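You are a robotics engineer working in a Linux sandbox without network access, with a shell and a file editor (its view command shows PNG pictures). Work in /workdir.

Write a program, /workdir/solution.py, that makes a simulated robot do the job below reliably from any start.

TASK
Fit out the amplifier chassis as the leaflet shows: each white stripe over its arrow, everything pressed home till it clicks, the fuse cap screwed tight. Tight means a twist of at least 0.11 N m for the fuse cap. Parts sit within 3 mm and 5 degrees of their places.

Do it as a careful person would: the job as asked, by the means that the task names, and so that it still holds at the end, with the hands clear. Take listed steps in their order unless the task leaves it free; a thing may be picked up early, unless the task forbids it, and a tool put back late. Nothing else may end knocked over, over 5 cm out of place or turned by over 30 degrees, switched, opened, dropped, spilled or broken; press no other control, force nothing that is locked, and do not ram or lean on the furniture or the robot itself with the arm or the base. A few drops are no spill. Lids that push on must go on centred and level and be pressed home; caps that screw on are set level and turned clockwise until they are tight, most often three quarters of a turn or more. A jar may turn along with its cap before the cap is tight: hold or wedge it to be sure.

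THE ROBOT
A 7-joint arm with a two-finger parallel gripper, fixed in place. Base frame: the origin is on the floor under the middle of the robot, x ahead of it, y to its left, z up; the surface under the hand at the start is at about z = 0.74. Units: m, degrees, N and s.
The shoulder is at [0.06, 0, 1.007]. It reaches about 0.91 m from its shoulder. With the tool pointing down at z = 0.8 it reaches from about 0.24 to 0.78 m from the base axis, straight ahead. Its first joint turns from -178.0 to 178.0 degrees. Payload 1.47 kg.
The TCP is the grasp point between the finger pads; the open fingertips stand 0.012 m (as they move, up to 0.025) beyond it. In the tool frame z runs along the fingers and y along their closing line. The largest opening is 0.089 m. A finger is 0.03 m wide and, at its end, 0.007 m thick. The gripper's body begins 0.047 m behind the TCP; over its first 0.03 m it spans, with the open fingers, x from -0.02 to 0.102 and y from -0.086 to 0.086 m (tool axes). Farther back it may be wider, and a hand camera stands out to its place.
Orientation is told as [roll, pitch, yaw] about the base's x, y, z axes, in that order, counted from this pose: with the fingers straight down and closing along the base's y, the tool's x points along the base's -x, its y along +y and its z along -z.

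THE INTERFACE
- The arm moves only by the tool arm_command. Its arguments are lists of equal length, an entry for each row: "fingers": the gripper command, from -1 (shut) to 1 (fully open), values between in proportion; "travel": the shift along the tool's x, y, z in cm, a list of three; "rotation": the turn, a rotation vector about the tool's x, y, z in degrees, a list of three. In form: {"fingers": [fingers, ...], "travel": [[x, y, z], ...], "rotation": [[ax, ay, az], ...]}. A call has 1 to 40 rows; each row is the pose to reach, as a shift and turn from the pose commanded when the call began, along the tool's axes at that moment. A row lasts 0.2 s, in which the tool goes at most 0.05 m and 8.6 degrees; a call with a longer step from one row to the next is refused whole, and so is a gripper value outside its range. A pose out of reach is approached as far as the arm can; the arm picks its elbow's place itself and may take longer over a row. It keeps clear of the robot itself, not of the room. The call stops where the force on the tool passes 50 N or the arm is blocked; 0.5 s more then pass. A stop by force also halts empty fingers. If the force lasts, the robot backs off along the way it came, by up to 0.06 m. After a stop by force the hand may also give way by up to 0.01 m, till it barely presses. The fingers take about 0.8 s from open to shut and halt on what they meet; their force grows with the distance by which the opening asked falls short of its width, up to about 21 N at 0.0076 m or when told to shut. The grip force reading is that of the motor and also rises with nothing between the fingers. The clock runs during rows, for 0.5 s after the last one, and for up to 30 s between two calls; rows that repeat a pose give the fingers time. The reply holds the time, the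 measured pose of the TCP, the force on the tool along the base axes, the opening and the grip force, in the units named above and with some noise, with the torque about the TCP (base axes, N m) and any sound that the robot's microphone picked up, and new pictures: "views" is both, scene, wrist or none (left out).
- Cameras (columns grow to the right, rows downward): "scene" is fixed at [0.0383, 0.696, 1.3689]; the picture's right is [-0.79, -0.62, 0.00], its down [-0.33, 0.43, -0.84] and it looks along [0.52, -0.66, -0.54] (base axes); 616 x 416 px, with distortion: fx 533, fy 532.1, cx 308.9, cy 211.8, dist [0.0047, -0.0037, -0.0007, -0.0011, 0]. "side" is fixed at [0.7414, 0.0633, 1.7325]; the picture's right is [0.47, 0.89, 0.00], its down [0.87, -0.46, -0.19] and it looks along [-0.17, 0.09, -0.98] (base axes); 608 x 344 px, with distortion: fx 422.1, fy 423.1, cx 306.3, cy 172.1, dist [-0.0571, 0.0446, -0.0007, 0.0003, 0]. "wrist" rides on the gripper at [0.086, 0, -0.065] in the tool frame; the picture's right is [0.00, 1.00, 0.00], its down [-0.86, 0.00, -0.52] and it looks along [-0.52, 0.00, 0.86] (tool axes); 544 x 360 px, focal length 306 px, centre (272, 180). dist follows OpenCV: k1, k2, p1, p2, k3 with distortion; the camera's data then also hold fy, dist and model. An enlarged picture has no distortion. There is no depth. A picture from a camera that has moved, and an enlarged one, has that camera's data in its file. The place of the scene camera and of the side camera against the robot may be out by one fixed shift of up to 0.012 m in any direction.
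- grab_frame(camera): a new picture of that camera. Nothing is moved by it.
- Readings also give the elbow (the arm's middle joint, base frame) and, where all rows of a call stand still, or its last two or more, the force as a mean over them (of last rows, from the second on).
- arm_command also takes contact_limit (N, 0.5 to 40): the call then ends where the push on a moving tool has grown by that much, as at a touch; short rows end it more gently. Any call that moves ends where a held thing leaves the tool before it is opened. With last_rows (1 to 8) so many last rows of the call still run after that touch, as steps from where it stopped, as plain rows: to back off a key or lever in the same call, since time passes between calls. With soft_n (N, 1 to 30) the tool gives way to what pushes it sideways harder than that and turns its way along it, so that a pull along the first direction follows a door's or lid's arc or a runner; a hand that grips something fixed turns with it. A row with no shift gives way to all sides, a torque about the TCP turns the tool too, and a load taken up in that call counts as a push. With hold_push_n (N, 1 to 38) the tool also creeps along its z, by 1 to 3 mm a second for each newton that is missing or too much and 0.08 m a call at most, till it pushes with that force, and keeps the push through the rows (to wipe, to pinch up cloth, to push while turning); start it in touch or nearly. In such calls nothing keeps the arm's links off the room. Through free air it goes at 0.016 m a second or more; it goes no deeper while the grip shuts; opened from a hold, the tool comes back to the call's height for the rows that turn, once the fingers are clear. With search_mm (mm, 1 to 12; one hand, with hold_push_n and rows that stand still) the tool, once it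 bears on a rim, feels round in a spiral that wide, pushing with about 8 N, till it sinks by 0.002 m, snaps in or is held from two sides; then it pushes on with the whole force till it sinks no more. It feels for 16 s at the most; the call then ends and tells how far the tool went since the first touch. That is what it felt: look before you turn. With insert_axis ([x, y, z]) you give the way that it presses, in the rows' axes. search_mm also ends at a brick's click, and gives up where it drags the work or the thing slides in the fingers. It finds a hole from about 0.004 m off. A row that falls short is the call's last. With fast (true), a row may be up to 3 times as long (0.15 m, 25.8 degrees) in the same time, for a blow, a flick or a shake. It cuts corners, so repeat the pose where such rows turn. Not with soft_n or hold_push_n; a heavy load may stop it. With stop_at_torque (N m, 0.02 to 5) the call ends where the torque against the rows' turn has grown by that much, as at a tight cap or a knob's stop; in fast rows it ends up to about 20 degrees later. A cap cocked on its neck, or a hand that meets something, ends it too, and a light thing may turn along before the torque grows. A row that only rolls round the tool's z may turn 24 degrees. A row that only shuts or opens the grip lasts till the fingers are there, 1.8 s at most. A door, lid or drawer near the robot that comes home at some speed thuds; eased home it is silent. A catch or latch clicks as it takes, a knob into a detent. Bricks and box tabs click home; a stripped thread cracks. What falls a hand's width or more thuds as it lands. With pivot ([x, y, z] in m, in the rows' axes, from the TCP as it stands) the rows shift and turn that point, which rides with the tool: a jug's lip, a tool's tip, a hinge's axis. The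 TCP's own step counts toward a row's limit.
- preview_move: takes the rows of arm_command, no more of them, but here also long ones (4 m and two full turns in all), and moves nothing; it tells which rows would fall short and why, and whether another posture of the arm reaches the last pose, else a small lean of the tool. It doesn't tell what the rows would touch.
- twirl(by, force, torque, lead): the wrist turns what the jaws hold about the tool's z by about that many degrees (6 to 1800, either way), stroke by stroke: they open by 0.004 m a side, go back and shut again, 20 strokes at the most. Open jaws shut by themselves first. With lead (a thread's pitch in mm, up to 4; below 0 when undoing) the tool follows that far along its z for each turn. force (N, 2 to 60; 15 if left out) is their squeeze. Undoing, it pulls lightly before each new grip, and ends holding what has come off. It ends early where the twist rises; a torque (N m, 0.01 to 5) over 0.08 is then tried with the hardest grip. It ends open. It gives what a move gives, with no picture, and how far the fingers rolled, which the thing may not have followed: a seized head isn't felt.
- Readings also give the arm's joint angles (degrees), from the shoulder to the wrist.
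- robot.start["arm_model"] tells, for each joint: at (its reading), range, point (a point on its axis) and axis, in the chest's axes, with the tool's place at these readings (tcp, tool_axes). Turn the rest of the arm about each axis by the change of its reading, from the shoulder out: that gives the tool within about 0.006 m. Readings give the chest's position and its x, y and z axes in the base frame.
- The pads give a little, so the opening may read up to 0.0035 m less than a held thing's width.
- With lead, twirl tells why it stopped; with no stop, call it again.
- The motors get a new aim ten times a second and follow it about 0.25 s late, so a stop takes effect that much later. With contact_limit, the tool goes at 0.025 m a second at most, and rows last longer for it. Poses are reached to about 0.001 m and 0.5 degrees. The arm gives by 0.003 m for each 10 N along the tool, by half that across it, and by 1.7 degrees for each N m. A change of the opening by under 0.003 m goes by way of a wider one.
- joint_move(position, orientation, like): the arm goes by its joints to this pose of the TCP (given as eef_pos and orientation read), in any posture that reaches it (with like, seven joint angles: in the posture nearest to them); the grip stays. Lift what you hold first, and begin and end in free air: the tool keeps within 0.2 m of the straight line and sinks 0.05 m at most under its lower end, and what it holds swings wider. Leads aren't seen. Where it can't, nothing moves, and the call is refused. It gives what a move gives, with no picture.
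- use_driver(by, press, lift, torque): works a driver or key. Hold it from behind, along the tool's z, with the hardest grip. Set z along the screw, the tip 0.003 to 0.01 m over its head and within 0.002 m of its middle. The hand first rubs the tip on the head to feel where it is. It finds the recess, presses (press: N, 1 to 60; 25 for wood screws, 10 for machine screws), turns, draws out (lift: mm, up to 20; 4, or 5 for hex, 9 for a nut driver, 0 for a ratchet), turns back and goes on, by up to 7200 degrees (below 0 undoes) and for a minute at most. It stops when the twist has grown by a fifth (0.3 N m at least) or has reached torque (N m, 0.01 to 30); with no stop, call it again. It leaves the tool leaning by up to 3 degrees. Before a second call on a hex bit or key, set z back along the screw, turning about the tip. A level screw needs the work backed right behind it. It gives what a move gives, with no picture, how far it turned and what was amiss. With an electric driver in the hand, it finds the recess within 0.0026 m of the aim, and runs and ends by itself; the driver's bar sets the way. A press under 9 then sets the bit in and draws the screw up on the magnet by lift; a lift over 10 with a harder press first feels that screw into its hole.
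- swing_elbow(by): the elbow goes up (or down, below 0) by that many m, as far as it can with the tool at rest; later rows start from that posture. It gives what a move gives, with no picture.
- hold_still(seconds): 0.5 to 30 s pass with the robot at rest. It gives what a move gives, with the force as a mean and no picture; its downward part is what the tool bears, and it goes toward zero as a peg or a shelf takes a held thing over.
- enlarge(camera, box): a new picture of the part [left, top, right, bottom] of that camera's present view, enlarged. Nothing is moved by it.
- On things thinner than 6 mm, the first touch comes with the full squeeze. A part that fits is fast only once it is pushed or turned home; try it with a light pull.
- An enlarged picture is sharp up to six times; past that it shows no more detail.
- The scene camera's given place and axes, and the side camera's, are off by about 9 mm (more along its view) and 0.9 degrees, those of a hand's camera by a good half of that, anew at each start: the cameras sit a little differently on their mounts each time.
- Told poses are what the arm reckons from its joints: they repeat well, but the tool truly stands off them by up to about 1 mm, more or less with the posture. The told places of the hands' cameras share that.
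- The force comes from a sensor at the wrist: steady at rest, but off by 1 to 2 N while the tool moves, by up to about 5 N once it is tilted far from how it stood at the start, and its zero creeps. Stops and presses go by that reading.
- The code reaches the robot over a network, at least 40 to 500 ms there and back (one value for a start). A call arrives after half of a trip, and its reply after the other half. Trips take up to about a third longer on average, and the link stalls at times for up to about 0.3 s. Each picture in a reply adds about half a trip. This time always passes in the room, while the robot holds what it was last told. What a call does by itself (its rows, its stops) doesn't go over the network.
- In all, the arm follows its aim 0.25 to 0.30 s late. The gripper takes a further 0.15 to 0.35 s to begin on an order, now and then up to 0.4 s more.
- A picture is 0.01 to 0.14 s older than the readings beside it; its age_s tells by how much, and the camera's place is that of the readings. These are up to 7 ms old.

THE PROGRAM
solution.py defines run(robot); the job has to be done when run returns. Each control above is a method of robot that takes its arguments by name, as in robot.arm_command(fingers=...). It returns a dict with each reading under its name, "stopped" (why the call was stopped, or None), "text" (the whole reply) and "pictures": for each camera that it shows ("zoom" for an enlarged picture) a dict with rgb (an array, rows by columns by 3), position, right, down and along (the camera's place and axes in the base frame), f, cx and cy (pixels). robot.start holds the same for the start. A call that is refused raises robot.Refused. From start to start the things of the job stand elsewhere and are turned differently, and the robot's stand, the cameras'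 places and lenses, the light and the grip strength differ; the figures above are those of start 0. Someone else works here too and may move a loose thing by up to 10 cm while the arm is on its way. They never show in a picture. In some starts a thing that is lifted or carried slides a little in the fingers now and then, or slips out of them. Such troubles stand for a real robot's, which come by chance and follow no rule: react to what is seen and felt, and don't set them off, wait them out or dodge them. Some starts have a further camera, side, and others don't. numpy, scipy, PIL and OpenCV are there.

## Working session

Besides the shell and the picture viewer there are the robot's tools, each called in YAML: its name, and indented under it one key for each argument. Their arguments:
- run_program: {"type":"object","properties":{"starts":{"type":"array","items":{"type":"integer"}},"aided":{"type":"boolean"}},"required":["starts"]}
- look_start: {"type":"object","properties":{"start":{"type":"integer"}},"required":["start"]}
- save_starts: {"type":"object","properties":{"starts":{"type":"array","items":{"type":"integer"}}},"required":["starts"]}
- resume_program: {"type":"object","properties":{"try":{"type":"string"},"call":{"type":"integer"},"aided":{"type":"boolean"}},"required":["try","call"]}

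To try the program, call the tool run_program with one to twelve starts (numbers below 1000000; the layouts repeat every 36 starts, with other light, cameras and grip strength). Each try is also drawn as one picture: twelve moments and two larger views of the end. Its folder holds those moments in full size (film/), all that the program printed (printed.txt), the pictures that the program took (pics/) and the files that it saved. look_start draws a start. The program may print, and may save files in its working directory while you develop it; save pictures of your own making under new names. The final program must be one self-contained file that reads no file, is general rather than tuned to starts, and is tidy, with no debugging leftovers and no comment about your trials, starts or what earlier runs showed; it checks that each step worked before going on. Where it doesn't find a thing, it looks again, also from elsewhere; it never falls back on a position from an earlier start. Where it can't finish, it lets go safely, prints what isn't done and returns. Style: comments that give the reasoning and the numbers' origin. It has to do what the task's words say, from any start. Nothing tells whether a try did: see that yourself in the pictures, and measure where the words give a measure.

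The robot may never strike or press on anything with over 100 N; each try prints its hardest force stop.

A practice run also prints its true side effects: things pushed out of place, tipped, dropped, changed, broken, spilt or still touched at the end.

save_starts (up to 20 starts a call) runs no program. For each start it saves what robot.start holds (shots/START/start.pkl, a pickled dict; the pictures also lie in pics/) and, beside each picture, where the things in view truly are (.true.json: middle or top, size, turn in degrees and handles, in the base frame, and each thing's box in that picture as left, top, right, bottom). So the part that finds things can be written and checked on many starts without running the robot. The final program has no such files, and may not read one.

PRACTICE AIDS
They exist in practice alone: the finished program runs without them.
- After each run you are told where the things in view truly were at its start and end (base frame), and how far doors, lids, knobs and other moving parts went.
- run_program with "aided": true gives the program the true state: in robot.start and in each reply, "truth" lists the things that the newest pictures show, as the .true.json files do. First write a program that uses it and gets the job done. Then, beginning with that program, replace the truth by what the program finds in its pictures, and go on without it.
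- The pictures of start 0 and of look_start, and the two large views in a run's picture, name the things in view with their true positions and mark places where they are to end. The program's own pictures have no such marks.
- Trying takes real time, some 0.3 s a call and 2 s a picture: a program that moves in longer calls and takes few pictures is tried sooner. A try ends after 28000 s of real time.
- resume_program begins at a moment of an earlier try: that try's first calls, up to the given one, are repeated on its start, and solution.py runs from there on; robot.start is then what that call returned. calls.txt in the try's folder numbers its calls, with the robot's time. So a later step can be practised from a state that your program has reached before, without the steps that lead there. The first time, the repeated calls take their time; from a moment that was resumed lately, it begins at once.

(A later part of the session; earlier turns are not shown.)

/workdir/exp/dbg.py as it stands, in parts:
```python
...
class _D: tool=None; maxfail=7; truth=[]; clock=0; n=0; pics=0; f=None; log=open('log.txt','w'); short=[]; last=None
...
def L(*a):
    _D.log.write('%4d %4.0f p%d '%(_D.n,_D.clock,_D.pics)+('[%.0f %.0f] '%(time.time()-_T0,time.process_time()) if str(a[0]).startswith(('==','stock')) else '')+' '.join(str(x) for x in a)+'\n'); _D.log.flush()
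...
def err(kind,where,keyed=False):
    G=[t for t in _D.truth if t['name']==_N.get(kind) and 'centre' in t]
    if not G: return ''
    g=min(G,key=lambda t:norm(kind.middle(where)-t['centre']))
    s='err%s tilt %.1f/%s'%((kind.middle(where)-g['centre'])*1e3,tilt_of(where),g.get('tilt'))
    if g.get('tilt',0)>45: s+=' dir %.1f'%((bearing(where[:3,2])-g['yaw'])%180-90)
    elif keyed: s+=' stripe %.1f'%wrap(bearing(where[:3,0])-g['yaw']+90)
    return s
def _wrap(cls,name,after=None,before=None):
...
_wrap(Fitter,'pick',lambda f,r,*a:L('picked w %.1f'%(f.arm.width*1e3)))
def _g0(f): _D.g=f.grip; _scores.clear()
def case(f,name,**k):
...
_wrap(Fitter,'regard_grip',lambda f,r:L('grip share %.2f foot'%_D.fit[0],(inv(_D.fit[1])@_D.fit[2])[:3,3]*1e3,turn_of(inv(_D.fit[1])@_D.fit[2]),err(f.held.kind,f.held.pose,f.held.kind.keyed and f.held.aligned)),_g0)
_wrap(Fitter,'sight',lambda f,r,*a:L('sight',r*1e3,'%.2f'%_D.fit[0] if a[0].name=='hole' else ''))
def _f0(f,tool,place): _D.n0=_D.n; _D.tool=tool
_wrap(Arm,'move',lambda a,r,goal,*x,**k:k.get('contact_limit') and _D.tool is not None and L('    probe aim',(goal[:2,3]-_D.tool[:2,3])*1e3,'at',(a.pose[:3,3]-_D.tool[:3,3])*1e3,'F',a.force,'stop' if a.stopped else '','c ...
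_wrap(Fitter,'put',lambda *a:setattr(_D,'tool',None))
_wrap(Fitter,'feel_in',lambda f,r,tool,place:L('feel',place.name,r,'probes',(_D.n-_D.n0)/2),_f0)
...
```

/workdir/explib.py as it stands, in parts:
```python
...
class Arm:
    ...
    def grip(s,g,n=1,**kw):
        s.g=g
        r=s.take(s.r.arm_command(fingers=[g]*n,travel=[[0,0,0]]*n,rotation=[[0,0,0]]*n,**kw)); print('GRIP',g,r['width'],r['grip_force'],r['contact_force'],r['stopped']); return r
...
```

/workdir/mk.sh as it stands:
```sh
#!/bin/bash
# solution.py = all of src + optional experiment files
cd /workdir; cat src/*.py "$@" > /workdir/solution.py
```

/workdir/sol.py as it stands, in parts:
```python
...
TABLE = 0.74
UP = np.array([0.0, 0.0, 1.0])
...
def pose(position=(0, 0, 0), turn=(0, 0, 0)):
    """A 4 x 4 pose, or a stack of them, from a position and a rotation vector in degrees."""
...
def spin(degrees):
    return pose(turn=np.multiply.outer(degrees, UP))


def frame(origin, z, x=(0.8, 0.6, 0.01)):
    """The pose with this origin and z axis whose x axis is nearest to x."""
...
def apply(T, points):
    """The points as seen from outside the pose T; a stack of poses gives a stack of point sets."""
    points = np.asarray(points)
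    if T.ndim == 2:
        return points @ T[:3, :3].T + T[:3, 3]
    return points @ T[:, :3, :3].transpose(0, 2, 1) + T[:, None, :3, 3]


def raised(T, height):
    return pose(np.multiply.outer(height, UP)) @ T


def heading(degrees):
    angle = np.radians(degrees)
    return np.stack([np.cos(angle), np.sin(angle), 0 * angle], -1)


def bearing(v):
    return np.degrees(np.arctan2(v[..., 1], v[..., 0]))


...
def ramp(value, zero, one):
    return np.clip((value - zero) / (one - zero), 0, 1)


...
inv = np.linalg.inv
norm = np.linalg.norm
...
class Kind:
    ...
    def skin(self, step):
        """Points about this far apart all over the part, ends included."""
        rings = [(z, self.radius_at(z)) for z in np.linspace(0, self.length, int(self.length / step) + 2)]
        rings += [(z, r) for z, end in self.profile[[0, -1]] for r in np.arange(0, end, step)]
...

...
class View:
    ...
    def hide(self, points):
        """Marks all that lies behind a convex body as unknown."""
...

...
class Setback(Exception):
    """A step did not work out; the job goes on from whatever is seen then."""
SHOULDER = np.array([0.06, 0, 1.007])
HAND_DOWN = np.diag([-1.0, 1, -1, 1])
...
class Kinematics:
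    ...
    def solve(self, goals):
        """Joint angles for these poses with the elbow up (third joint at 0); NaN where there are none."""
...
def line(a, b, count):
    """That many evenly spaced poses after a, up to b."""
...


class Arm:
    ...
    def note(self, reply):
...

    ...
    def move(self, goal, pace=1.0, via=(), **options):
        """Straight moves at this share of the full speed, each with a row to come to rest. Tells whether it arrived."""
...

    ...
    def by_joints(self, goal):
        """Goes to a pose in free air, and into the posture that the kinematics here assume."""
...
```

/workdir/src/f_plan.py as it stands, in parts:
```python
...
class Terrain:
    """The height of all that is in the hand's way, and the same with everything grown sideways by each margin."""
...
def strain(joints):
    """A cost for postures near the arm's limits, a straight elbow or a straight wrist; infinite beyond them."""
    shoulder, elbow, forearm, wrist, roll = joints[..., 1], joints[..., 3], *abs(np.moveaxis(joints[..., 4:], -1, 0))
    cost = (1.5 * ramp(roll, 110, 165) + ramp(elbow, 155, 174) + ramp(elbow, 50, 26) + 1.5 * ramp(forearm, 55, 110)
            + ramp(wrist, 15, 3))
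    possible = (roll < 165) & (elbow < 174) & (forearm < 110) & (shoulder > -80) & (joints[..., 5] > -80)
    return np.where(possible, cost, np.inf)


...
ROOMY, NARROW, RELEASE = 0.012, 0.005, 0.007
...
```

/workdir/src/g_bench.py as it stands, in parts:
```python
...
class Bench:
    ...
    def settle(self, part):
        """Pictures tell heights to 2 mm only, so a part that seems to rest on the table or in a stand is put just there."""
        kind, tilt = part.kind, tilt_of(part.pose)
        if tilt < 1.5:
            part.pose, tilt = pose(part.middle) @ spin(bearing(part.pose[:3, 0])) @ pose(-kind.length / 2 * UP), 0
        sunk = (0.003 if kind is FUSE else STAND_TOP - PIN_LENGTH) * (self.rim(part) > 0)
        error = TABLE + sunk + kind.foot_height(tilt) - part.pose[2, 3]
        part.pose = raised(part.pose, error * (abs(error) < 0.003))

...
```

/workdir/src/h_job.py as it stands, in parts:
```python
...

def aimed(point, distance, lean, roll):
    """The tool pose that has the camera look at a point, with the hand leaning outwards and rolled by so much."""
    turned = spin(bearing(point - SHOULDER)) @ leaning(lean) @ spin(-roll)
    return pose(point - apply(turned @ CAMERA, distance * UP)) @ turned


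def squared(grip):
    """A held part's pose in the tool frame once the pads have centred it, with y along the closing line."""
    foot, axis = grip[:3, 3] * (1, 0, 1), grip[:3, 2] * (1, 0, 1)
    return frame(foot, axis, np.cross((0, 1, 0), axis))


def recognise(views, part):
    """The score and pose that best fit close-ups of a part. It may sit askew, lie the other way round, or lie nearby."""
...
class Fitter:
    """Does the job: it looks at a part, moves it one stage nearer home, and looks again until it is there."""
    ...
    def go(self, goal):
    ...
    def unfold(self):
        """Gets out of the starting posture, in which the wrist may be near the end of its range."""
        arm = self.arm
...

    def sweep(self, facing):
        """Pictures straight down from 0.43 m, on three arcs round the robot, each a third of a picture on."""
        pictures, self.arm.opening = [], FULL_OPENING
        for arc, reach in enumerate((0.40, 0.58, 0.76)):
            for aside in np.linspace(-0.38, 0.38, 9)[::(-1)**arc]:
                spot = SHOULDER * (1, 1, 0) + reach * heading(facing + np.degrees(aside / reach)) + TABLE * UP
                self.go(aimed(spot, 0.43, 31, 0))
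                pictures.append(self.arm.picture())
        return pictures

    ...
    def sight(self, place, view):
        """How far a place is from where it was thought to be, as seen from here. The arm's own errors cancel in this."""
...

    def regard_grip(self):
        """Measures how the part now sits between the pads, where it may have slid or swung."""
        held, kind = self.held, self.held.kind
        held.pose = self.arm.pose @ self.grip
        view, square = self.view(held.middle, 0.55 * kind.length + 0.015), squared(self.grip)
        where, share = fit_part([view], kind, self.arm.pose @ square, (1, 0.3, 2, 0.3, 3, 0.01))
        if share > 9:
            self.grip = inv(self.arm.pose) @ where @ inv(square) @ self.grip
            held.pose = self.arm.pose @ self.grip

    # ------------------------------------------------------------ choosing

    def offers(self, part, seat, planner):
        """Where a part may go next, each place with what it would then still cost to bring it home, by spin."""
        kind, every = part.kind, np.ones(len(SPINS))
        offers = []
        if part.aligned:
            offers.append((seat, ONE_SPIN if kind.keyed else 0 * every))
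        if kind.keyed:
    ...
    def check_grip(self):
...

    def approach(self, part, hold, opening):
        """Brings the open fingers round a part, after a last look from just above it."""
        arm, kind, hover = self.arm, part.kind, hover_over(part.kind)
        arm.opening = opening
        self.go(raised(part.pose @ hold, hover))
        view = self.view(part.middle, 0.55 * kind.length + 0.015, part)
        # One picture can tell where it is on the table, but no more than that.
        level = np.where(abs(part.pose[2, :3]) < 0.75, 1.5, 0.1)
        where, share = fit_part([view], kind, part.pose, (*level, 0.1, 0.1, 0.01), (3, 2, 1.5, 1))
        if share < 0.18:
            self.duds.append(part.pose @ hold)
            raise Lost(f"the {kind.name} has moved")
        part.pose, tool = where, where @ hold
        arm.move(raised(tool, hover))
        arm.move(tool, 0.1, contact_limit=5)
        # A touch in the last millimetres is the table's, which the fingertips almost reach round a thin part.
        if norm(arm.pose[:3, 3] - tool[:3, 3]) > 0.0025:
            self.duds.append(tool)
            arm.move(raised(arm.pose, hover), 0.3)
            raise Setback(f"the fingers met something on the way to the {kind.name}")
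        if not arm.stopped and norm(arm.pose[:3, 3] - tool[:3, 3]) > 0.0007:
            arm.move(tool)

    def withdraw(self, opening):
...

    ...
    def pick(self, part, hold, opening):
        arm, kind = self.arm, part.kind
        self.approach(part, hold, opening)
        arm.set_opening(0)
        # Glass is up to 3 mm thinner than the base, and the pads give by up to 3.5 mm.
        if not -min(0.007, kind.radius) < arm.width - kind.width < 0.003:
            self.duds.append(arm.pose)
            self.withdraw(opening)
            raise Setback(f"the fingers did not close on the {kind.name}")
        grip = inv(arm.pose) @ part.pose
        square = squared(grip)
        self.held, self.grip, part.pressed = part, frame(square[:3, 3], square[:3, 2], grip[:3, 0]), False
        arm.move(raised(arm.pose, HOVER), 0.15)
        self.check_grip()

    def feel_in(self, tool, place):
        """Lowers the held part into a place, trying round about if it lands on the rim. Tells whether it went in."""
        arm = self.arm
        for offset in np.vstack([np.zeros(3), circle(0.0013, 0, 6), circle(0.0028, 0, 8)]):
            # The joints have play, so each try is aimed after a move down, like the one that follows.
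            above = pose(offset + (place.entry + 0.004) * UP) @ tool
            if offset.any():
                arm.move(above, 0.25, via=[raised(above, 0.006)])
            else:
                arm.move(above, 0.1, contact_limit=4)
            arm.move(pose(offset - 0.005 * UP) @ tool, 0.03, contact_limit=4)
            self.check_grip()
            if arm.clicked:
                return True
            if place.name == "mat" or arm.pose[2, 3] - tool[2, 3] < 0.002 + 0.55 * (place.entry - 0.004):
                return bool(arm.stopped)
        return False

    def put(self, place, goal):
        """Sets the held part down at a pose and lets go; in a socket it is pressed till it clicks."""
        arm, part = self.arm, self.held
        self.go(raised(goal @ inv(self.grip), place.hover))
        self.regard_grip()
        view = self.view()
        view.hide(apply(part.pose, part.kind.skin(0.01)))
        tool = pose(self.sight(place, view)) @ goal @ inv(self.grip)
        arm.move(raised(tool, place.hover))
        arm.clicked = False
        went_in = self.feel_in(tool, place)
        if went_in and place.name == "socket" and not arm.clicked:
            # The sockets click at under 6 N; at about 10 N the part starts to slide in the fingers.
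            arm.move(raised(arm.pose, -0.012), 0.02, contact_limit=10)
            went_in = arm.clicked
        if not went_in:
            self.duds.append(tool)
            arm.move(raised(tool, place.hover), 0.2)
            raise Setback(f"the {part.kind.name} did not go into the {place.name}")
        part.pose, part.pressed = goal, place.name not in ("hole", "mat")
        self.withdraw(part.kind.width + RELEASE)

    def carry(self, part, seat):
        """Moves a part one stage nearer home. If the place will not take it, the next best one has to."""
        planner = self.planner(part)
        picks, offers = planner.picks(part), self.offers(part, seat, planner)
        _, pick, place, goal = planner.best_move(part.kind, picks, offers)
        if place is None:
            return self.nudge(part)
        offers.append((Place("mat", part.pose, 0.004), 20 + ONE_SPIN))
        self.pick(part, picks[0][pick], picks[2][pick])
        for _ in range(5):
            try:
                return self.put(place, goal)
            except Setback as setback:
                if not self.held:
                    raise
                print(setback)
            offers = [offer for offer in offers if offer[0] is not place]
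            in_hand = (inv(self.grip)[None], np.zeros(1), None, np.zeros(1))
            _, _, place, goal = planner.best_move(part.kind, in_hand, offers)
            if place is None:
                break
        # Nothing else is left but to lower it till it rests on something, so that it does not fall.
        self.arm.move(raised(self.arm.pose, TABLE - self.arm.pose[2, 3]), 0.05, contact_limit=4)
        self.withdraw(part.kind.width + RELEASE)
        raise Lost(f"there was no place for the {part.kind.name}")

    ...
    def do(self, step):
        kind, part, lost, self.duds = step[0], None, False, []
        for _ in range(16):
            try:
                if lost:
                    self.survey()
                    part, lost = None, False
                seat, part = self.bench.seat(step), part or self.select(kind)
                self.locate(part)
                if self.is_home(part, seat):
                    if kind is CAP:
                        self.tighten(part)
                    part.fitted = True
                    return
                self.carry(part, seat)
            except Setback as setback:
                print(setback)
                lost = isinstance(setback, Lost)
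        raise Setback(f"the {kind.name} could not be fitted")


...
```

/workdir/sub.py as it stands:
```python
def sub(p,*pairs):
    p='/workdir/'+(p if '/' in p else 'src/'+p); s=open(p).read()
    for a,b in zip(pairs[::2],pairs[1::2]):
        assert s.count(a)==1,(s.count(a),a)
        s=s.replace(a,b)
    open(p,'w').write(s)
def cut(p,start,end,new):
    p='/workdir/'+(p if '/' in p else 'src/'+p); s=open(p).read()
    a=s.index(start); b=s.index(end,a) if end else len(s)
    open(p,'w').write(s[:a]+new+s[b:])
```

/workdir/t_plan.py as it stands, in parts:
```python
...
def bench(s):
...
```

```bash
cd /workdir && ./px <<'E'
from sub import *
cut('h_job.py','    def regard_grip(self):','    # ------------------------------------------------------------ choosing','')
cut('h_job.py','    def feel_in(self, tool, place):','    def carry(','''    def feel_in(self, tool, place):
        """Lowers the held part into a place, trying round about if it lands on the rim. Tells whether it went in.

        The part may have slid down in the fingers, so a touch is judged against the rim as it was last felt.
        """
        arm, sunk, socket = self.arm, place.entry / 2, place.name == "socket"
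        # Pins find their way from 2 mm off, the other parts from about 1 mm.
        offsets = list(apply(spin(bearing(tool[:3, 1]) - 90), PROBES * (0.0022 if self.held.kind.keyed else 0.0014)))
        arm.clicked, rim, before = False, place.entry, offsets[0]
        arm.move(raised(tool, rim + 0.004), 0.1, contact_limit=4)
        while True:
            offset = offsets.pop(0)
            arm.move(pose(offset - 0.005 * UP) @ tool, 0.03, contact_limit=6 if socket else 4)
            self.check_grip()
            height = arm.pose[2, 3] - tool[2, 3]
            if not socket and (height < rim - sunk or place.name == "mat"):
                return bool(arm.stopped)
            if height < rim - sunk and not arm.clicked:
                # The sockets click at under 6 N; at about 10 N the part starts to slide in the fingers.
                arm.move(raised(arm.pose, -0.012), 0.02, contact_limit=10)
            if height > rim + sunk and before is not offset:
                offsets.insert(0, before)
            if arm.clicked or not offsets:
                return arm.clicked
            rim, before = max(height, place.entry), offset
            # The joints have play, so each try is aimed after a move down, like the one that follows.
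            above = pose(offsets[0] + (height + place.entry + 0.004) * UP) @ tool
            arm.move(above, 0.12, via=[raised(arm.pose, place.entry + 0.008), raised(above, 0.004)], contact_limit=12)

    def put(self, place, goal):
        """Sets the held part down at a pose and lets go; in a socket it is pressed till it clicks."""
        arm, part = self.arm, self.held
        self.go(raised(goal @ inv(self.grip), place.hover))
        view = self.view()
        view.hide(apply(arm.pose @ self.grip, part.kind.skin(0.01)))
        tool = pose(self.sight(place, view)) @ goal @ inv(self.grip)
        arm.move(raised(tool, place.hover))
        if not self.feel_in(tool, place):
            self.duds.append(tool)
            arm.move(raised(tool, place.hover), 0.2, via=[raised(arm.pose, place.entry)])
            raise Setback(f"the {part.kind.name} did not go into the {place.name}")
        part.pose, part.pressed = goal, place.name not in ("hole", "mat")
        self.withdraw(part.kind.width + RELEASE)

''')
sub('h_job.py','''def squared(grip):
    """A held part's pose in the tool frame once the pads have centred it, with y along the closing line."""
    foot, axis = grip[:3, 3] * (1, 0, 1), grip[:3, 2] * (1, 0, 1)
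    return frame(foot, axis, np.cross((0, 1, 0), axis))


''','''# Where to try for a hole, the likeliest first: a honeycomb. The pads centre a part along y, so it spreads farther along x.
PROBES = np.array(sorted(((i + j / 2, 0.866 * j, 0) for i in range(-5, 6) for j in range(-2, 3)),
                         key=lambda spot: np.hypot(spot[0] / 1.7, spot[1]))[:23])


''',
'''        grip = inv(arm.pose) @ part.pose
        square = squared(grip)
        self.held, self.grip, part.pressed = part, frame(square[:3, 3], square[:3, 2], grip[:3, 0]), False
''','''        # The pads centre it between them and turn its axis into their plane.
        along_x, _, axis, foot = (inv(arm.pose) @ part.pose)[:3].T
        self.held, self.grip, part.pressed = part, frame(foot * (1, 0, 1), axis * (1, 0, 1), along_x), False
''',
'''            offers = [offer for offer in offers if offer[0] is not place]
''','''            # What has kept it out of one hole is likely to keep it out of the other holes of that stand too.
            offers = [(other, further) for other, further in offers if other is not place
                      and not (other.name == place.name == "hole" and norm((other.pose - place.pose)[:3, 3]) < 0.2)]
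''',
'''(*level, 0.1, 0.1, 0.01), (3, 2, 1.5, 1))''','''(*level, 0.1, 0.1, 0.01), (4, 3, 2, 1.5, 1))''',
'''    def sweep(self, facing):''','''    def untwist(self):
        """Moves past a straight shoulder or wrist may leave the arm in a mirrored posture, near the ends of its joints."""
        arm = self.arm
        if abs(arm.joints[2]) > 70 or abs(arm.joints[4]) > 115:
            rest = aimed(ahead(bearing(self.bench.chassis[:3, 3] - SHOULDER), 0.5), 0.48, 31, 0)
            try:
                self.go(rest)
            except Setback:
                arm.move(raised(arm.pose, rest[2, 3] - arm.pose[2, 3]))
            if arm.pose[2, 3] > 1.05:
                arm.by_joints(rest)

    def sweep(self, facing):''',
'''                spot = SHOULDER * (1, 1, 0) + reach * heading(facing + np.degrees(aside / reach)) + TABLE * UP
                self.go(aimed(spot, 0.43, 31, 0))
''','''                self.go(aimed(ahead(facing + np.degrees(aside / reach), reach), 0.43, 31, 0))
''',
'''def aimed(''','''def ahead(facing, reach):
    """The point on the table at this bearing and distance from the shoulder."""
    return np.r_[SHOULDER[:2], TABLE] + reach * heading(facing)


def aimed(''',
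'''            try:
                if lost:''','''            try:
                self.untwist()
                if lost:''')
sub('f_plan.py','''    cost = (1.5 * ramp(roll, 110, 165) + ramp(elbow, 155, 174) + ramp(elbow, 50, 26) + 1.5 * ramp(forearm, 55, 110)
            + ramp(wrist, 15, 3))
    possible = (roll < 165) & (elbow < 174) & (forearm < 110) & (shoulder > -80) & (joints[..., 5] > -80)''',
'''    cost = (1.5 * ramp(roll, 110, 165) + 1.5 * ramp(elbow, 155, 174) + ramp(elbow, 50, 26) + 1.5 * ramp(forearm, 55, 110)
            + ramp(wrist, 15, 3) + 2 * ramp(shoulder, -45, -68))
    possible = (roll < 165) & (elbow < 174) & (forearm < 110) & (shoulder > -68) & (joints[..., 5] > -80)''')
sub('g_bench.py','error * (abs(error) < 0.003))','error * (-0.003 < error < 0.006))')
cut('exp/dbg.py','def _g0(f):',"_wrap(Fitter,'sight'",'''def _g1(f,*a):
    h=f.held; L('held',err(h.kind,f.arm.pose@f.grip,h.kind.keyed and h.aligned))
_wrap(Fitter,'sight',before=_g1)
_wrap(Arm,'by_joints',lambda a,r,g:L('by_joints',r,a.joints))
''')
sub('exp/dbg.py',"k.get('contact_limit') and _D.tool","k.get('contact_limit',12)!=12 and _D.tool","_wrap(Fitter,'put',lambda *a:setattr(_D,'tool',None))","_wrap(Fitter,'withdraw',before=lambda *a:setattr(_D,'tool',None))")
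E
./px <<'E'
from dev import *
print(PROBES[:,:2].round(2).tolist())
print(aimed(ahead(0,.5),.48,31,0)[:3,3], aimed(ahead(0,.4),.43,31,0)[:3,3])
E
cat > exp/flip.py <<'E'

def run(robot):
    f=Fitter(robot); arm=f.arm; f.bench.chassis=pose((.55,.2,TABLE)); f.bench.terrain=lambda w:Terrain(np.array([.55,0,TABLE]),np.array([[.5,0,.8]]))
    f.unfold()
    P=aimed(ahead(20,.55),.45,20,0)
    ang=Rotation.from_matrix((P@HAND_DOWN)[:3,:3]).as_euler('xyz',degrees=True).tolist()
    q=arm.kinematics.solve(P[None])[0]
    for like in ([q[0]-170,-q[1],170,q[3],q[4],q[5],q[6]],[q[0],q[1],0,q[3],170,-q[5],-160],[170,25,-97,140,150,40,-157]):
        f.go(P)
        try: arm.note(robot.joint_move(position=P[:3,3].tolist(),orientation=ang,like=list(map(float,like))))
        except robot.Refused as e: print('ref',str(e)[:80])
        print(arm.joints.round()); f.untwist(); print(' ->',arm.joints.round())
E
./mk.sh exp/flip.py
```

```text
[[0.0, 0.0], [-1.0, 0.0], [1.0, 0.0], [-0.5, 0.87], [-0.5, -0.87], [0.5, 0.87], [0.5, -0.87], [-2.0, 0.0], [2.0, 0.0], [-1.5, 0.87], [-1.5, -0.87], [1.5, 0.87], [1.5, -0.87], [-2.5, 0.87], [-2.5, -0.87], [2.5, 0.87], [2.5, -0.87], [0.0, 1.73], [0.0, -1.73], [-3.0, 0.0], [3.0, 0.0], [-1.0, 1.73], [-1.0, -1.73]]
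[ 0.5201 -0.      1.12  ] [ 0.42 -0.    1.07]
```

run_program:
  starts: [736]
  aided: true

```text
start 736: the program ran to its end; ended at 35 s after 14 calls; force stops 0; side effects: none; picture: runs/021_start736/film.png
truly, at the start (base frame, m): amplifier chassis middle [0.565, 0.181, 0.798], turned -90.0 degrees; fuse middle [0.462, 0.388, 0.759], turned 88.0 degrees; short valve middle [0.7, 0.077, 0.776], turned 151.0 degrees; short valve middle [0.766, 0.459, 0.776], turned -160.0 degrees; tall valve middle [0.722, 0.185, 0.756], turned 164.0 degrees; tall valve middle [0.719, -0.028, 0.756], turned -101.0 degrees; rectifier valve middle [0.449, 0.472, 0.756], turned -53.0 degrees; capacitor can middle [0.742, -0.146, 0.757], turned -163.0 degrees; valve shield middle [0.427, 0.044, 0.779], turned 120.0 degrees; fuse cap middle [0.444, 0.297, 0.752], turned 138.0 degrees; valve stand middle [0.522, -0.077, 0.749], turned -84.0 degrees
truly, at the end (base frame, m): amplifier chassis middle [0.565, 0.181, 0.798], turned -90.0 degrees; fuse middle [0.462, 0.388, 0.759], turned 88.0 degrees; short valve middle [0.7, 0.077, 0.776], turned 151.0 degrees; short valve middle [0.766, 0.459, 0.776], turned -160.0 degrees; tall valve middle [0.722, 0.185, 0.756], turned 164.0 degrees; tall valve middle [0.719, -0.028, 0.756], turned -101.0 degrees; rectifier valve middle [0.449, 0.472, 0.756], turned -53.0 degrees; capacitor can middle [0.742, -0.146, 0.757], turned -163.0 degrees; valve shield middle [0.427, 0.044, 0.779], turned 120.0 degrees; fuse cap middle [0.444, 0.297, 0.752], turned 138.0 degrees; leaflet middle [0.884, 0.118, 0.873], turned -92.0 degrees; valve stand middle [0.562, 0.385, 0.749], turned -92.0 degrees; valve stand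 middle [0.522, -0.077, 0.749], turned -84.0 degrees
[-137.   -4.  156.   99.    2.   57.   -1.]
 -> [ 21. -26.   1. 129.   0.  46.  -0.]
[-89. -14. 100.  99.  19.  59. -12.]
 -> [ 22. -26.   0. 129.   1.  46.  -0.]
[ 54.   4. -35.  99.   3.  57.  -2.]
 -> [ 54.   4. -35.  99.   3.  57.  -2.]
```

```bash
cd /workdir && ./mk.sh exp/dbg.py && python -c "import solution"
```

```text
(no output)
```

run_program:
  starts: [737,731,745,746,748,749,750,751,752,753,754,755]
  aided: true

```text
start 737: the program ran to its end; ended at 1826 s after 743 calls; force stops 0; side effects: none; picture: runs/022_start737/film.png
truly, at the start (base frame, m): amplifier chassis middle [0.394, 0.398, 0.798], turned -45.0 degrees; fuse middle [0.149, 0.584, 0.759], turned 122.0 degrees; short valve middle [0.617, 0.22, 0.776], turned -37.0 degrees; short valve middle [0.158, 0.432, 0.776], turned -115.0 degrees; tall valve middle [0.508, 0.46, 0.756], turned -120.0 degrees; tall valve middle [0.551, 0.094, 0.756], turned -130.0 degrees; rectifier valve middle [0.286, 0.298, 0.756], turned -98.0 degrees; capacitor can middle [0.426, 0.05, 0.757], turned 74.0 degrees; valve shield middle [0.326, 0.215, 0.779], turned -144.0 degrees; fuse cap middle [0.231, 0.26, 0.752], turned -77.0 degrees; valve stand middle [0.518, 0.199, 0.749], turned -45.0 degrees
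truly, at the end (base frame, m): amplifier chassis middle [0.394, 0.398, 0.798], turned -45.0 degrees; short valve middle [0.329, 0.419, 0.835], turned -45.0 degrees; short valve middle [0.284, 0.464, 0.835], turned -45.0 degrees; tall valve middle [0.508, 0.46, 0.756], turned -120.0 degrees; tall valve middle [0.372, 0.376, 0.846], turned -44.0 degrees; rectifier valve middle [0.286, 0.298, 0.756], turned -98.0 degrees; capacitor can middle [0.387, 0.474, 0.842], turned -44.0 degrees; valve shield middle [0.284, 0.464, 0.837], turned 80.0 degrees; fuse cap middle [0.34, 0.521, 0.823], turned 0.0 degrees; leaflet middle [0.606, 0.573, 0.873], turned -42.0 degrees; valve stand middle [0.518, 0.199, 0.749], turned -45.0 degrees; valve stand middle [0.234, 0.637, 0.749], turned -58.0 degrees
calls 743 pics 304 cpu 413 ['133:the capacitor slipped out of the fingers', '392:there is no way to move the tall valve', '451:there is no way to move the tall valve', '509:there is no way to move the tall valve', '568:there is no way to move the tall valve', '626:there is no way to move the tall valve', '684:there is no way to move the tall valve', '743:there is no way to move the tall valve']

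start 731: the program ran to its end; ended at 1095 s after 396 calls; force stops 0; side effects: none; picture: runs/022_start731/film.png
truly, at the start (base frame, m): amplifier chassis middle [0.637, 0.184, 0.798], turned -47.0 degrees; fuse middle [0.337, 0.216, 0.759], turned 136.0 degrees; short valve middle [0.572, -0.092, 0.776], turned -40.0 degrees; short valve middle [0.415, 0.397, 0.776], turned -167.0 degrees; tall valve middle [0.308, 0.354, 0.756], turned 142.0 degrees; tall valve middle [0.876, 0.099, 0.756], turned -126.0 degrees; rectifier valve middle [0.489, 0.502, 0.756], turned -68.0 degrees; capacitor can middle [0.479, 0.108, 0.757], turned -133.0 degrees; valve shield middle [0.592, 0.0, 0.779], turned -134.0 degrees; fuse cap middle [0.493, 0.004, 0.752], turned 91.0 degrees; valve stand middle [0.406, 0.288, 0.749], turned -44.0 degrees; blue power plug middle [0.32, 0.469, 0.746], turned -45.0 degrees; blue power plug middle [0.283, 0.505, 0.746], turned -45.0 degrees; blue power lead middle [0.222, 0.408, 0.742]; red patch plug middle [0.238, 0.544, 0.747], turned -45.0 degrees; red patch plug middle [0.202, 0.58, 0.747], turned -45.0 degrees
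truly, at the end (base frame, m): amplifier chassis middle [0.637, 0.184, 0.798], turned -47.0 degrees; short valve middle [0.573, 0.206, 0.835], turned -47.0 degrees; short valve middle [0.528, 0.253, 0.835], turned -47.0 degrees; tall valve middle [0.614, 0.162, 0.846], turned -47.0 degrees; tall valve middle [0.655, 0.119, 0.846], turned -47.0 degrees; rectifier valve middle [0.697, 0.075, 0.841], turned -46.0 degrees; capacitor can middle [0.632, 0.26, 0.842], turned -47.0 degrees; valve shield middle [0.528, 0.253, 0.837], turned 90.0 degrees; fuse cap middle [0.586, 0.308, 0.823], turned 0.0 degrees; valve stand middle [0.73, -0.013, 0.749], turned -45.0 degrees; leaflet middle [0.841, 0.365, 0.873], turned -52.0 degrees; red t-shirt middle [0.994, -0.227, 0.742], its own corners (two of the hem, then the upper outer ends) [[1.04, -0.509, 0.742], [1.276, -0.274, 0.742], [1.091, 0.031, 0.741], [0.734, -0.325, 0.743]], the middle of its top edge [0.851, -0.084, 0.742], 100% lying open
calls 396 pics 113 cpu 177 []

start 745: the program ran to its end; ended at 1200 s after 542 calls; force stops 0; side effects: none; picture: runs/022_start745/film.png
truly, at the start (base frame, m): amplifier chassis middle [0.647, 0.301, 0.798], turned 142.0 degrees; fuse middle [0.372, 0.345, 0.759], turned 135.0 degrees; short valve middle [0.511, 0.175, 0.776], turned 49.0 degrees; short valve middle [0.469, 0.146, 0.776], turned 130.0 degrees; tall valve middle [0.364, 0.449, 0.756], turned -68.0 degrees; tall valve middle [0.849, 0.085, 0.755], turned -60.0 degrees; rectifier valve middle [0.406, 0.282, 0.756], turned -37.0 degrees; capacitor can middle [0.903, 0.204, 0.757], turned -158.0 degrees; valve shield middle [0.61, 0.111, 0.779], turned 57.0 degrees; fuse cap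 middle [0.587, 0.615, 0.752], turned -12.0 degrees; blue power lead middle [0.258, 0.514, 0.742]; red patch lead middle [0.167, 0.579, 0.743]; red patch plug middle [0.274, 0.65, 0.747], turned -45.0 degrees; blue power plug middle [0.319, 0.611, 0.746], turned -45.0 degrees; blue power plug middle [0.355, 0.575, 0.746], turned -45.0 degrees; red patch plug middle [0.237, 0.687, 0.747], turned -45.0 degrees
truly, at the end (base frame, m): amplifier chassis middle [0.647, 0.301, 0.798], turned 142.0 degrees; short valve middle [0.511, 0.175, 0.776], turned 49.0 degrees; short valve middle [0.469, 0.146, 0.776], turned 130.0 degrees; tall valve middle [0.364, 0.449, 0.756], turned -68.0 degrees; tall valve middle [0.849, 0.085, 0.755], turned -60.0 degrees; rectifier valve middle [0.406, 0.282, 0.756], turned -37.0 degrees; capacitor can middle [0.903, 0.204, 0.757], turned -158.0 degrees; valve shield middle [0.61, 0.111, 0.779], turned 57.0 degrees; fuse cap middle [0.716, 0.186, 0.823], turned 55.0 degrees; valve stand middle [0.768, 0.083, 0.749], turned -47.0 degrees; leaflet middle [0.84, 0.471, 0.873], turned -46.0 degrees; red t-shirt middle [1.029, -0.121, 0.742], its own corners (two of the hem, then the upper outer ends) [[1.075, -0.403, 0.742], [1.311, -0.167, 0.742], [1.126, 0.137, 0.741], [0.77, -0.219, 0.743]], the middle of its top edge [0.886, 0.022, 0.742], 100% lying open; red t-shirt middle [1.06, -0.102, 0.746], its own corners (two of the hem, then the upper outer ends) [[1.091, -0.385, 0.748], [1.338, -0.163, 0.742], [1.17, 0.151, 0.742], [0.797, -0.186, 0.748]], the middle of its top edge [0.925, 0.048, 0.747], 100% lying open
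calls 542 pics 248 cpu 422 ['123:there is no way to move the capacitor', '182:there is no way to move the capacitor', '242:there is no way to move the capacitor', '302:there is no way to move the capacitor', '362:there is no way to move the capacitor', '422:there is no way to move the capacitor', '482:there is no way to move the capacitor', '542:there is no way to move the capacitor']

start 746: the program ran to its end; ended at 1271 s after 423 calls; force stops 0; side effects: none; picture: runs/022_start746/film.png
truly, at the start (base frame, m): amplifier chassis middle [0.643, -0.032, 0.798], turned -93.0 degrees; fuse middle [0.457, 0.181, 0.759], turned 90.0 degrees; short valve middle [0.725, -0.265, 0.776], turned -168.0 degrees; short valve middle [0.786, 0.223, 0.776], turned 130.0 degrees; tall valve middle [0.378, 0.172, 0.756], turned -169.0 degrees; tall valve middle [0.6, -0.218, 0.78], turned 73.0 degrees; rectifier valve middle [0.471, 0.071, 0.756], turned 121.0 degrees; capacitor can middle [0.44, -0.178, 0.757], turned 113.0 degrees; valve shield middle [0.5, -0.013, 0.779], turned 171.0 degrees; fuse cap middle [0.417, -0.051, 0.752], turned 79.0 degrees; valve stand middle [0.557, -0.275, 0.749], turned -90.0 degrees
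truly, at the end (base frame, m): amplifier chassis middle [0.643, -0.032, 0.798], turned -93.0 degrees; short valve middle [0.615, 0.03, 0.835], turned -93.0 degrees; short valve middle [0.618, 0.095, 0.835], turned -93.0 degrees; tall valve middle [0.612, -0.03, 0.846], turned -93.0 degrees; tall valve middle [0.609, -0.09, 0.846], turned -92.0 degrees; rectifier valve middle [0.606, -0.15, 0.841], turned -91.0 degrees; capacitor can middle [0.695, 0.024, 0.842], turned -93.0 degrees; valve shield middle [0.618, 0.095, 0.837], turned 49.0 degrees; fuse cap middle [0.698, 0.091, 0.823], turned 117.0 degrees; valve stand middle [0.557, -0.275, 0.749], turned -90.0 degrees; leaflet middle [0.884, -0.043, 0.873], turned -97.0 degrees; valve stand middle [0.557, 0.181, 0.749], turned -90.0 degrees
calls 423 pics 138 cpu 224 ['244:the tall valve is not where it was thought to be']

start 748: the program ran to its end; ended at 1038 s after 403 calls; force stops 0; side effects: none; picture: runs/022_start748/film.png
truly, at the start (base frame, m): amplifier chassis middle [0.366, 0.415, 0.798], turned -83.0 degrees; fuse middle [0.219, 0.357, 0.759], turned 180.0 degrees; short valve middle [0.582, 0.411, 0.776], turned -84.0 degrees; short valve middle [0.141, 0.573, 0.776], turned 141.0 degrees; tall valve middle [0.351, 0.626, 0.756], turned -6.0 degrees; tall valve middle [0.623, 0.511, 0.756], turned 13.0 degrees; rectifier valve middle [0.11, 0.349, 0.756], turned 42.0 degrees; capacitor can middle [0.586, 0.578, 0.757], turned 118.0 degrees; valve shield middle [0.595, 0.344, 0.779], turned -43.0 degrees; fuse cap middle [0.127, 0.498, 0.752], turned -158.0 degrees; valve stand middle [0.219, 0.457, 0.749], turned 0.0 degrees; valve stand middle [0.675, 0.457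, 0.749], turned 0.0 degrees
truly, at the end (base frame, m): amplifier chassis middle [0.366, 0.415, 0.798], turned -83.0 degrees; short valve middle [0.328, 0.47, 0.835], turned -82.0 degrees; short valve middle [0.319, 0.535, 0.835], turned -82.0 degrees; tall valve middle [0.343, 0.351, 0.846], turned -82.0 degrees; tall valve middle [0.335, 0.411, 0.846], turned -82.0 degrees; rectifier valve middle [0.351, 0.292, 0.841], turned -82.0 degrees; capacitor can middle [0.407, 0.479, 0.842], turned -82.0 degrees; valve shield middle [0.319, 0.535, 0.837], turned 144.0 degrees; fuse cap middle [0.398, 0.545, 0.823], turned 150.0 degrees; valve stand middle [0.219, 0.457, 0.749], turned 0.0 degrees; valve stand middle [0.675, 0.457, 0.749], turned 0.0 degrees; blue power lead middle [0.019, 0.395, 0.742]
calls 403 pics 117 cpu 177 []

start 749: the program ran to its end; ended at 1327 s after 574 calls; force stops 0; side effects: none; picture: runs/022_start749/film.png
truly, at the start (base frame, m): amplifier chassis middle [0.321, -0.535, 0.798], turned -136.0 degrees; fuse middle [0.343, -0.234, 0.759], turned 61.0 degrees; short valve middle [0.036, -0.644, 0.776], turned -136.0 degrees; short valve middle [0.506, -0.536, 0.776], turned 46.0 degrees; tall valve middle [0.343, -0.293, 0.755], turned -118.0 degrees; tall valve middle [0.122, -0.514, 0.756], turned 175.0 degrees; rectifier valve middle [0.258, -0.371, 0.756], turned 98.0 degrees; capacitor can middle [0.341, -0.695, 0.757], turned 159.0 degrees; valve shield middle [-0.004, -0.553, 0.779], turned 136.0 degrees; fuse cap middle [0.251, -0.263, 0.752], turned -117.0 degrees
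truly, at the end (base frame, m): amplifier chassis middle [0.321, -0.535, 0.798], turned -136.0 degrees; short valve middle [0.036, -0.644, 0.776], turned -136.0 degrees; short valve middle [0.506, -0.536, 0.776], turned 46.0 degrees; tall valve middle [0.343, -0.293, 0.755], turned -118.0 degrees; tall valve middle [0.122, -0.514, 0.756], turned 175.0 degrees; rectifier valve middle [0.258, -0.371, 0.756], turned 98.0 degrees; capacitor can middle [0.341, -0.695, 0.757], turned 159.0 degrees; valve shield middle [-0.004, -0.553, 0.779], turned 136.0 degrees; fuse cap middle [0.445, -0.485, 0.823], turned 145.0 degrees; valve stand middle [0.129, -0.659, 0.749], turned -135.0 degrees; leaflet middle [0.574, -0.697, 0.873], turned -142.0 degrees
calls 574 pics 248 cpu 415 ['126:there is no way to move the capacitor', '189:there is no way to move the capacitor', '254:there is no way to move the capacitor', '317:there is no way to move the capacitor', '382:there is no way to move the capacitor', '445:there is no way to move the capacitor', '510:there is no way to move the capacitor', '574:there is no way to move the capacitor']

start 750: the program ran to its end; ended at 996 s after 378 calls; force stops 0; side effects: none; picture: runs/022_start750/film.png
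truly, at the start (base frame, m): amplifier chassis middle [0.505, -0.33, 0.798], turned -89.0 degrees; fuse middle [0.357, -0.119, 0.759], turned 90.0 degrees; short valve middle [0.636, -0.544, 0.776], turned -35.0 degrees; short valve middle [0.379, -0.435, 0.776], turned -163.0 degrees; tall valve middle [0.428, -0.017, 0.756], turned 159.0 degrees; tall valve middle [0.351, -0.466, 0.756], turned 8.0 degrees; rectifier valve middle [0.393, -0.235, 0.756], turned -53.0 degrees; capacitor can middle [0.476, -0.621, 0.757], turned -82.0 degrees; valve shield middle [0.306, -0.401, 0.779], turned 31.0 degrees; fuse cap middle [0.297, -0.327, 0.752], turned -28.0 degrees; valve stand middle [0.457, -0.119, 0.749], turned -90.0 degrees; blue power plug middle [0.508, 0.055, 0.746], turned -90.0 degrees; blue power lead middle [0.395, 0.081, 0.742]; blue power plug middle [0.508, 0.107, 0.746], turned -90.0 degrees; red patch plug middle [0.503, 0.166, 0.747], turned -90.0 degrees; leaflet middle [0.736, -0.258, 0.873], turned -84.0 degrees
truly, at the end (base frame, m): amplifier chassis middle [0.505, -0.33, 0.798], turned -89.0 degrees; short valve middle [0.473, -0.27, 0.835], turned -89.0 degrees; short valve middle [0.472, -0.205, 0.835], turned -90.0 degrees; tall valve middle [0.474, -0.33, 0.846], turned -90.0 degrees; tall valve middle [0.475, -0.39, 0.846], turned -90.0 degrees; rectifier valve middle [0.476, -0.45, 0.841], turned -89.0 degrees; capacitor can middle [0.553, -0.271, 0.842], turned -89.0 degrees; valve shield middle [0.472, -0.205, 0.837], turned 62.0 degrees; fuse cap middle [0.552, -0.204, 0.823], turned 7.0 degrees; valve stand middle [0.424, -0.553, 0.749], turned -89.0 degrees; leaflet middle [0.736, -0.258, 0.873], turned -84.0 degrees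; valve stand middle [0.457, -0.119, 0.749], turned -90.0 degrees
calls 378 pics 110 cpu 166 []

start 751: the program ran to its end; ended at 1505 s after 689 calls; force stops 0; side effects: none; picture: runs/022_start751/film.png
truly, at the start (base frame, m): amplifier chassis middle [0.677, 0.327, 0.798], turned -45.0 degrees; fuse middle [0.369, 0.391, 0.759], turned 137.0 degrees; short valve middle [0.65, 0.137, 0.776], turned -3.0 degrees; short valve middle [0.476, 0.409, 0.776], turned 134.0 degrees; tall valve middle [0.524, 0.244, 0.756], turned -34.0 degrees; tall valve middle [0.8, 0.391, 0.756], turned 56.0 degrees; rectifier valve middle [0.436, 0.29, 0.756], turned 148.0 degrees; capacitor can middle [0.594, 0.184, 0.757], turned 33.0 degrees; valve shield middle [0.59, 0.068, 0.779], turned -106.0 degrees; fuse cap middle [0.304, 0.356, 0.752], turned -56.0 degrees
truly, at the end (base frame, m): amplifier chassis middle [0.677, 0.327, 0.798], turned -45.0 degrees; short valve middle [0.566, 0.394, 0.835], turned -44.0 degrees; short valve middle [0.612, 0.348, 0.835], turned -45.0 degrees; tall valve middle [0.655, 0.305, 0.846], turned -45.0 degrees; tall valve middle [0.8, 0.391, 0.756], turned 56.0 degrees; rectifier valve middle [0.436, 0.29, 0.756], turned 148.0 degrees; capacitor can middle [0.67, 0.403, 0.842], turned -45.0 degrees; valve shield middle [0.566, 0.394, 0.837], turned 119.0 degrees; fuse cap middle [0.623, 0.45, 0.823], turned -24.0 degrees; valve stand middle [0.8, 0.129, 0.749], turned -45.0 degrees; leaflet middle [0.841, 0.579, 0.873], turned -40.0 degrees; valve stand middle [0.437, 0.464, 0.749], turned -42.0 degrees
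calls 689 pics 291 cpu 392 ['277:there is no way to move the tall valve', '335:there is no way to move the tall valve', '394:there is no way to move the tall valve', '453:there is no way to move the tall valve', '512:there is no way to move the tall valve', '571:there is no way to move the tall valve', '630:there is no way to move the tall valve', '689:there is no way to move the tall valve']

start 752: the program ran to its end; ended at 963 s after 393 calls; force stops 0; side effects: none; picture: runs/022_start752/film.png
truly, at the start (base frame, m): amplifier chassis middle [0.607, 0.267, 0.798], turned 149.0 degrees; fuse middle [0.337, 0.31, 0.759], turned 135.0 degrees; short valve middle [0.668, 0.011, 0.78], turned -33.0 degrees; short valve middle [0.353, 0.209, 0.776], turned 119.0 degrees; tall valve middle [0.294, 0.481, 0.756], turned 153.0 degrees; tall valve middle [0.541, 0.077, 0.756], turned -40.0 degrees; rectifier valve middle [0.363, 0.45, 0.756], turned 49.0 degrees; capacitor can middle [0.552, 0.013, 0.757], turned -12.0 degrees; valve shield middle [0.488, 0.056, 0.779], turned -20.0 degrees; fuse cap middle [0.463, 0.153, 0.752], turned 66.0 degrees; blue power lead middle [0.222, 0.478, 0.742]; red patch lead middle [0.131, 0.544, 0.743]; valve stand middle [0.407, 0.38, 0.749], turned -45.0 degrees; blue power plug middle [0.32, 0.539, 0.746], turned -45.0 degrees; blue power plug middle [0.283, 0.576, 0.746], turned -45.0 degrees; red patch plug middle [0.238, 0.614, 0.747], turned -45.0 degrees
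truly, at the end (base frame, m): amplifier chassis middle [0.607, 0.267, 0.798], turned 149.0 degrees; short valve middle [0.729, 0.228, 0.835], turned 149.0 degrees; short valve middle [0.674, 0.262, 0.835], turned 149.0 degrees; tall valve middle [0.571, 0.325, 0.846], turned 149.0 degrees; tall valve middle [0.623, 0.293, 0.846], turned 149.0 degrees; rectifier valve middle [0.52, 0.356, 0.841], turned 149.0 degrees; capacitor can middle [0.63, 0.195, 0.842], turned 149.0 degrees; valve shield middle [0.729, 0.228, 0.837], turned -36.0 degrees; fuse cap middle [0.688, 0.16, 0.823], turned -25.0 degrees; valve stand middle [0.407, 0.38, 0.749], turned -45.0 degrees; blue power plug middle [0.32, 0.539, 0.746], turned -45.0 degrees; leaflet middle [0.748, 0.513, 0.873], turned -40.0 degrees; blue power lead middle [0.222, 0.478, 0.742]; blue power plug middle [0.283, 0.576, 0.746], turned -45.0 degrees; red patch plug middle [0.238, 0.614, 0.747], turned -45.0 degrees; valve stand middle [0.737, 0.067, 0.749], turned -51.0 degrees
calls 393 pics 112 cpu 173 []

start 753: the program ran to its end; ended at 1546 s after 545 calls; force stops 0; side effects: none; picture: runs/022_start753/film.png
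truly, at the start (base frame, m): amplifier chassis middle [0.555, 0.263, 0.798], turned -49.0 degrees; short valve middle [0.458, 0.079, 0.776], turned 130.0 degrees; short valve middle [0.465, 0.484, 0.776], turned -133.0 degrees; tall valve middle [0.294, 0.175, 0.756], turned -127.0 degrees; tall valve middle [0.806, 0.205, 0.756], turned 140.0 degrees; rectifier valve middle [0.33, 0.515, 0.756], turned 124.0 degrees; capacitor can middle [0.524, -0.076, 0.757], turned -13.0 degrees; valve shield middle [0.41, 0.151, 0.779], turned -135.0 degrees; fuse cap middle [0.51, 0.111, 0.752], turned -57.0 degrees; valve stand middle [0.34, 0.372, 0.749], turned -38.0 degrees; blue power plug middle [0.249, 0.539, 0.746], turned -45.0 degrees; blue power lead middle [0.151, 0.478, 0.742]; blue power plug middle [0.213, 0.576, 0.746], turned -45.0 degrees
truly, at the end (base frame, m): amplifier chassis middle [0.555, 0.263, 0.798], turned -49.0 degrees; short valve middle [0.492, 0.287, 0.835], turned -49.0 degrees; short valve middle [0.449, 0.336, 0.835], turned -49.0 degrees; tall valve middle [0.532, 0.242, 0.846], turned -49.0 degrees; tall valve middle [0.572, 0.197, 0.846], turned -49.0 degrees; rectifier valve middle [0.611, 0.152, 0.841], turned -49.0 degrees; capacitor can middle [0.554, 0.339, 0.842], turned -48.0 degrees; valve shield middle [0.449, 0.336, 0.837], turned 101.0 degrees; fuse cap middle [0.509, 0.389, 0.823], turned -166.0 degrees; valve stand middle [0.67, 0.062, 0.749], turned -40.0 degrees; leaflet middle [0.709, 0.465, 0.873], turned -36.0 degrees; valve stand middle [0.34, 0.372, 0.749], turned -38.0 degrees
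calls 545 pics 157 cpu 233 ['297:the tall valve slipped out of the fingers']

start 754: the program ran to its end; ended at 1391 s after 612 calls; force stops 0; side effects: none; picture: runs/022_start754/film.png
truly, at the start (base frame, m): amplifier chassis middle [0.505, 0.227, 0.798], turned -47.0 degrees; fuse middle [0.251, 0.304, 0.759], turned 139.0 degrees; short valve middle [0.339, 0.148, 0.776], turned 127.0 degrees; short valve middle [0.306, 0.231, 0.776], turned -18.0 degrees; tall valve middle [0.428, 0.508, 0.756], turned 49.0 degrees; tall valve middle [0.704, 0.237, 0.756], turned 30.0 degrees; rectifier valve middle [0.531, 0.415, 0.756], turned 16.0 degrees; capacitor can middle [0.699, -0.045, 0.757], turned -132.0 degrees; valve shield middle [0.4, 0.083, 0.779], turned 98.0 degrees; fuse cap middle [0.487, 0.022, 0.752], turned 74.0 degrees; blue power lead middle [0.151, 0.478, 0.742]; valve stand middle [0.317, 0.379, 0.749], turned -41.0 degrees; red patch lead middle [0.061, 0.544, 0.743]; blue power plug middle [0.249, 0.539, 0.746], turned -45.0 degrees; blue power plug middle [0.213, 0.576, 0.746], turned -45.0 degrees; red patch plug middle [0.168, 0.614, 0.747], turned -45.0 degrees
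truly, at the end (base frame, m): amplifier chassis middle [0.505, 0.227, 0.798], turned -47.0 degrees; short valve middle [0.442, 0.25, 0.835], turned -47.0 degrees; short valve middle [0.397, 0.298, 0.835], turned -47.0 degrees; tall valve middle [0.483, 0.206, 0.846], turned -47.0 degrees; tall valve middle [0.523, 0.162, 0.846], turned -47.0 degrees; rectifier valve middle [0.564, 0.118, 0.841], turned -47.0 degrees; capacitor can middle [0.502, 0.303, 0.842], turned -48.0 degrees; valve shield middle [0.397, 0.298, 0.837], turned 157.0 degrees; fuse cap middle [0.456, 0.352, 0.823], turned -60.0 degrees; valve stand middle [0.641, 0.033, 0.749], turned -45.0 degrees; leaflet middle [0.7, 0.497, 0.873], turned -50.0 degrees; valve stand middle [0.317, 0.379, 0.749], turned -41.0 degrees
calls 612 pics 207 cpu 290 ['272:the tall valve slipped out of the fingers', '382:the tall valve slipped out of the fingers', '490:the rectifier slipped out of the fingers']

start 755: the program ran to its end; ended at 1044 s after 387 calls; force stops 0; side effects: none; picture: runs/022_start755/film.png
truly, at the start (base frame, m): amplifier chassis middle [0.527, -0.178, 0.798], turned -85.0 degrees; fuse middle [0.407, 0.031, 0.759], turned 90.0 degrees; short valve middle [0.368, -0.173, 0.776], turned -63.0 degrees; short valve middle [0.385, -0.045, 0.776], turned -111.0 degrees; tall valve middle [0.706, -0.035, 0.755], turned -106.0 degrees; tall valve middle [0.315, -0.402, 0.756], turned -21.0 degrees; rectifier valve middle [0.491, 0.128, 0.756], turned -54.0 degrees; capacitor can middle [0.688, -0.422, 0.757], turned -143.0 degrees; valve shield middle [0.358, -0.246, 0.779], turned 18.0 degrees; fuse cap middle [0.677, -0.151, 0.752], turned -45.0 degrees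; valve stand middle [0.507, 0.031, 0.749], turned -90.0 degrees; blue power lead middle [0.445, 0.231, 0.742]; blue power plug middle [0.558, 0.205, 0.746], turned -90.0 degrees; blue power plug middle [0.558, 0.257, 0.746], turned -90.0 degrees
truly, at the end (base frame, m): amplifier chassis middle [0.527, -0.178, 0.798], turned -85.0 degrees; short valve middle [0.486, -0.056, 0.835], turned -85.0 degrees; short valve middle [0.491, -0.121, 0.835], turned -85.0 degrees; tall valve middle [0.501, -0.241, 0.846], turned -86.0 degrees; tall valve middle [0.496, -0.181, 0.846], turned -86.0 degrees; rectifier valve middle [0.506, -0.301, 0.841], turned -86.0 degrees; capacitor can middle [0.571, -0.117, 0.842], turned -85.0 degrees; valve shield middle [0.486, -0.056, 0.837], turned -128.0 degrees; fuse cap middle [0.566, -0.05, 0.823], turned 170.0 degrees; valve stand middle [0.507, -0.424, 0.749], turned -90.0 degrees; leaflet middle [0.859, -0.196, 0.873], turned -84.0 degrees; valve stand middle [0.507, 0.031, 0.749], turned -90.0 degrees
calls 387 pics 113 cpu 171 []
```

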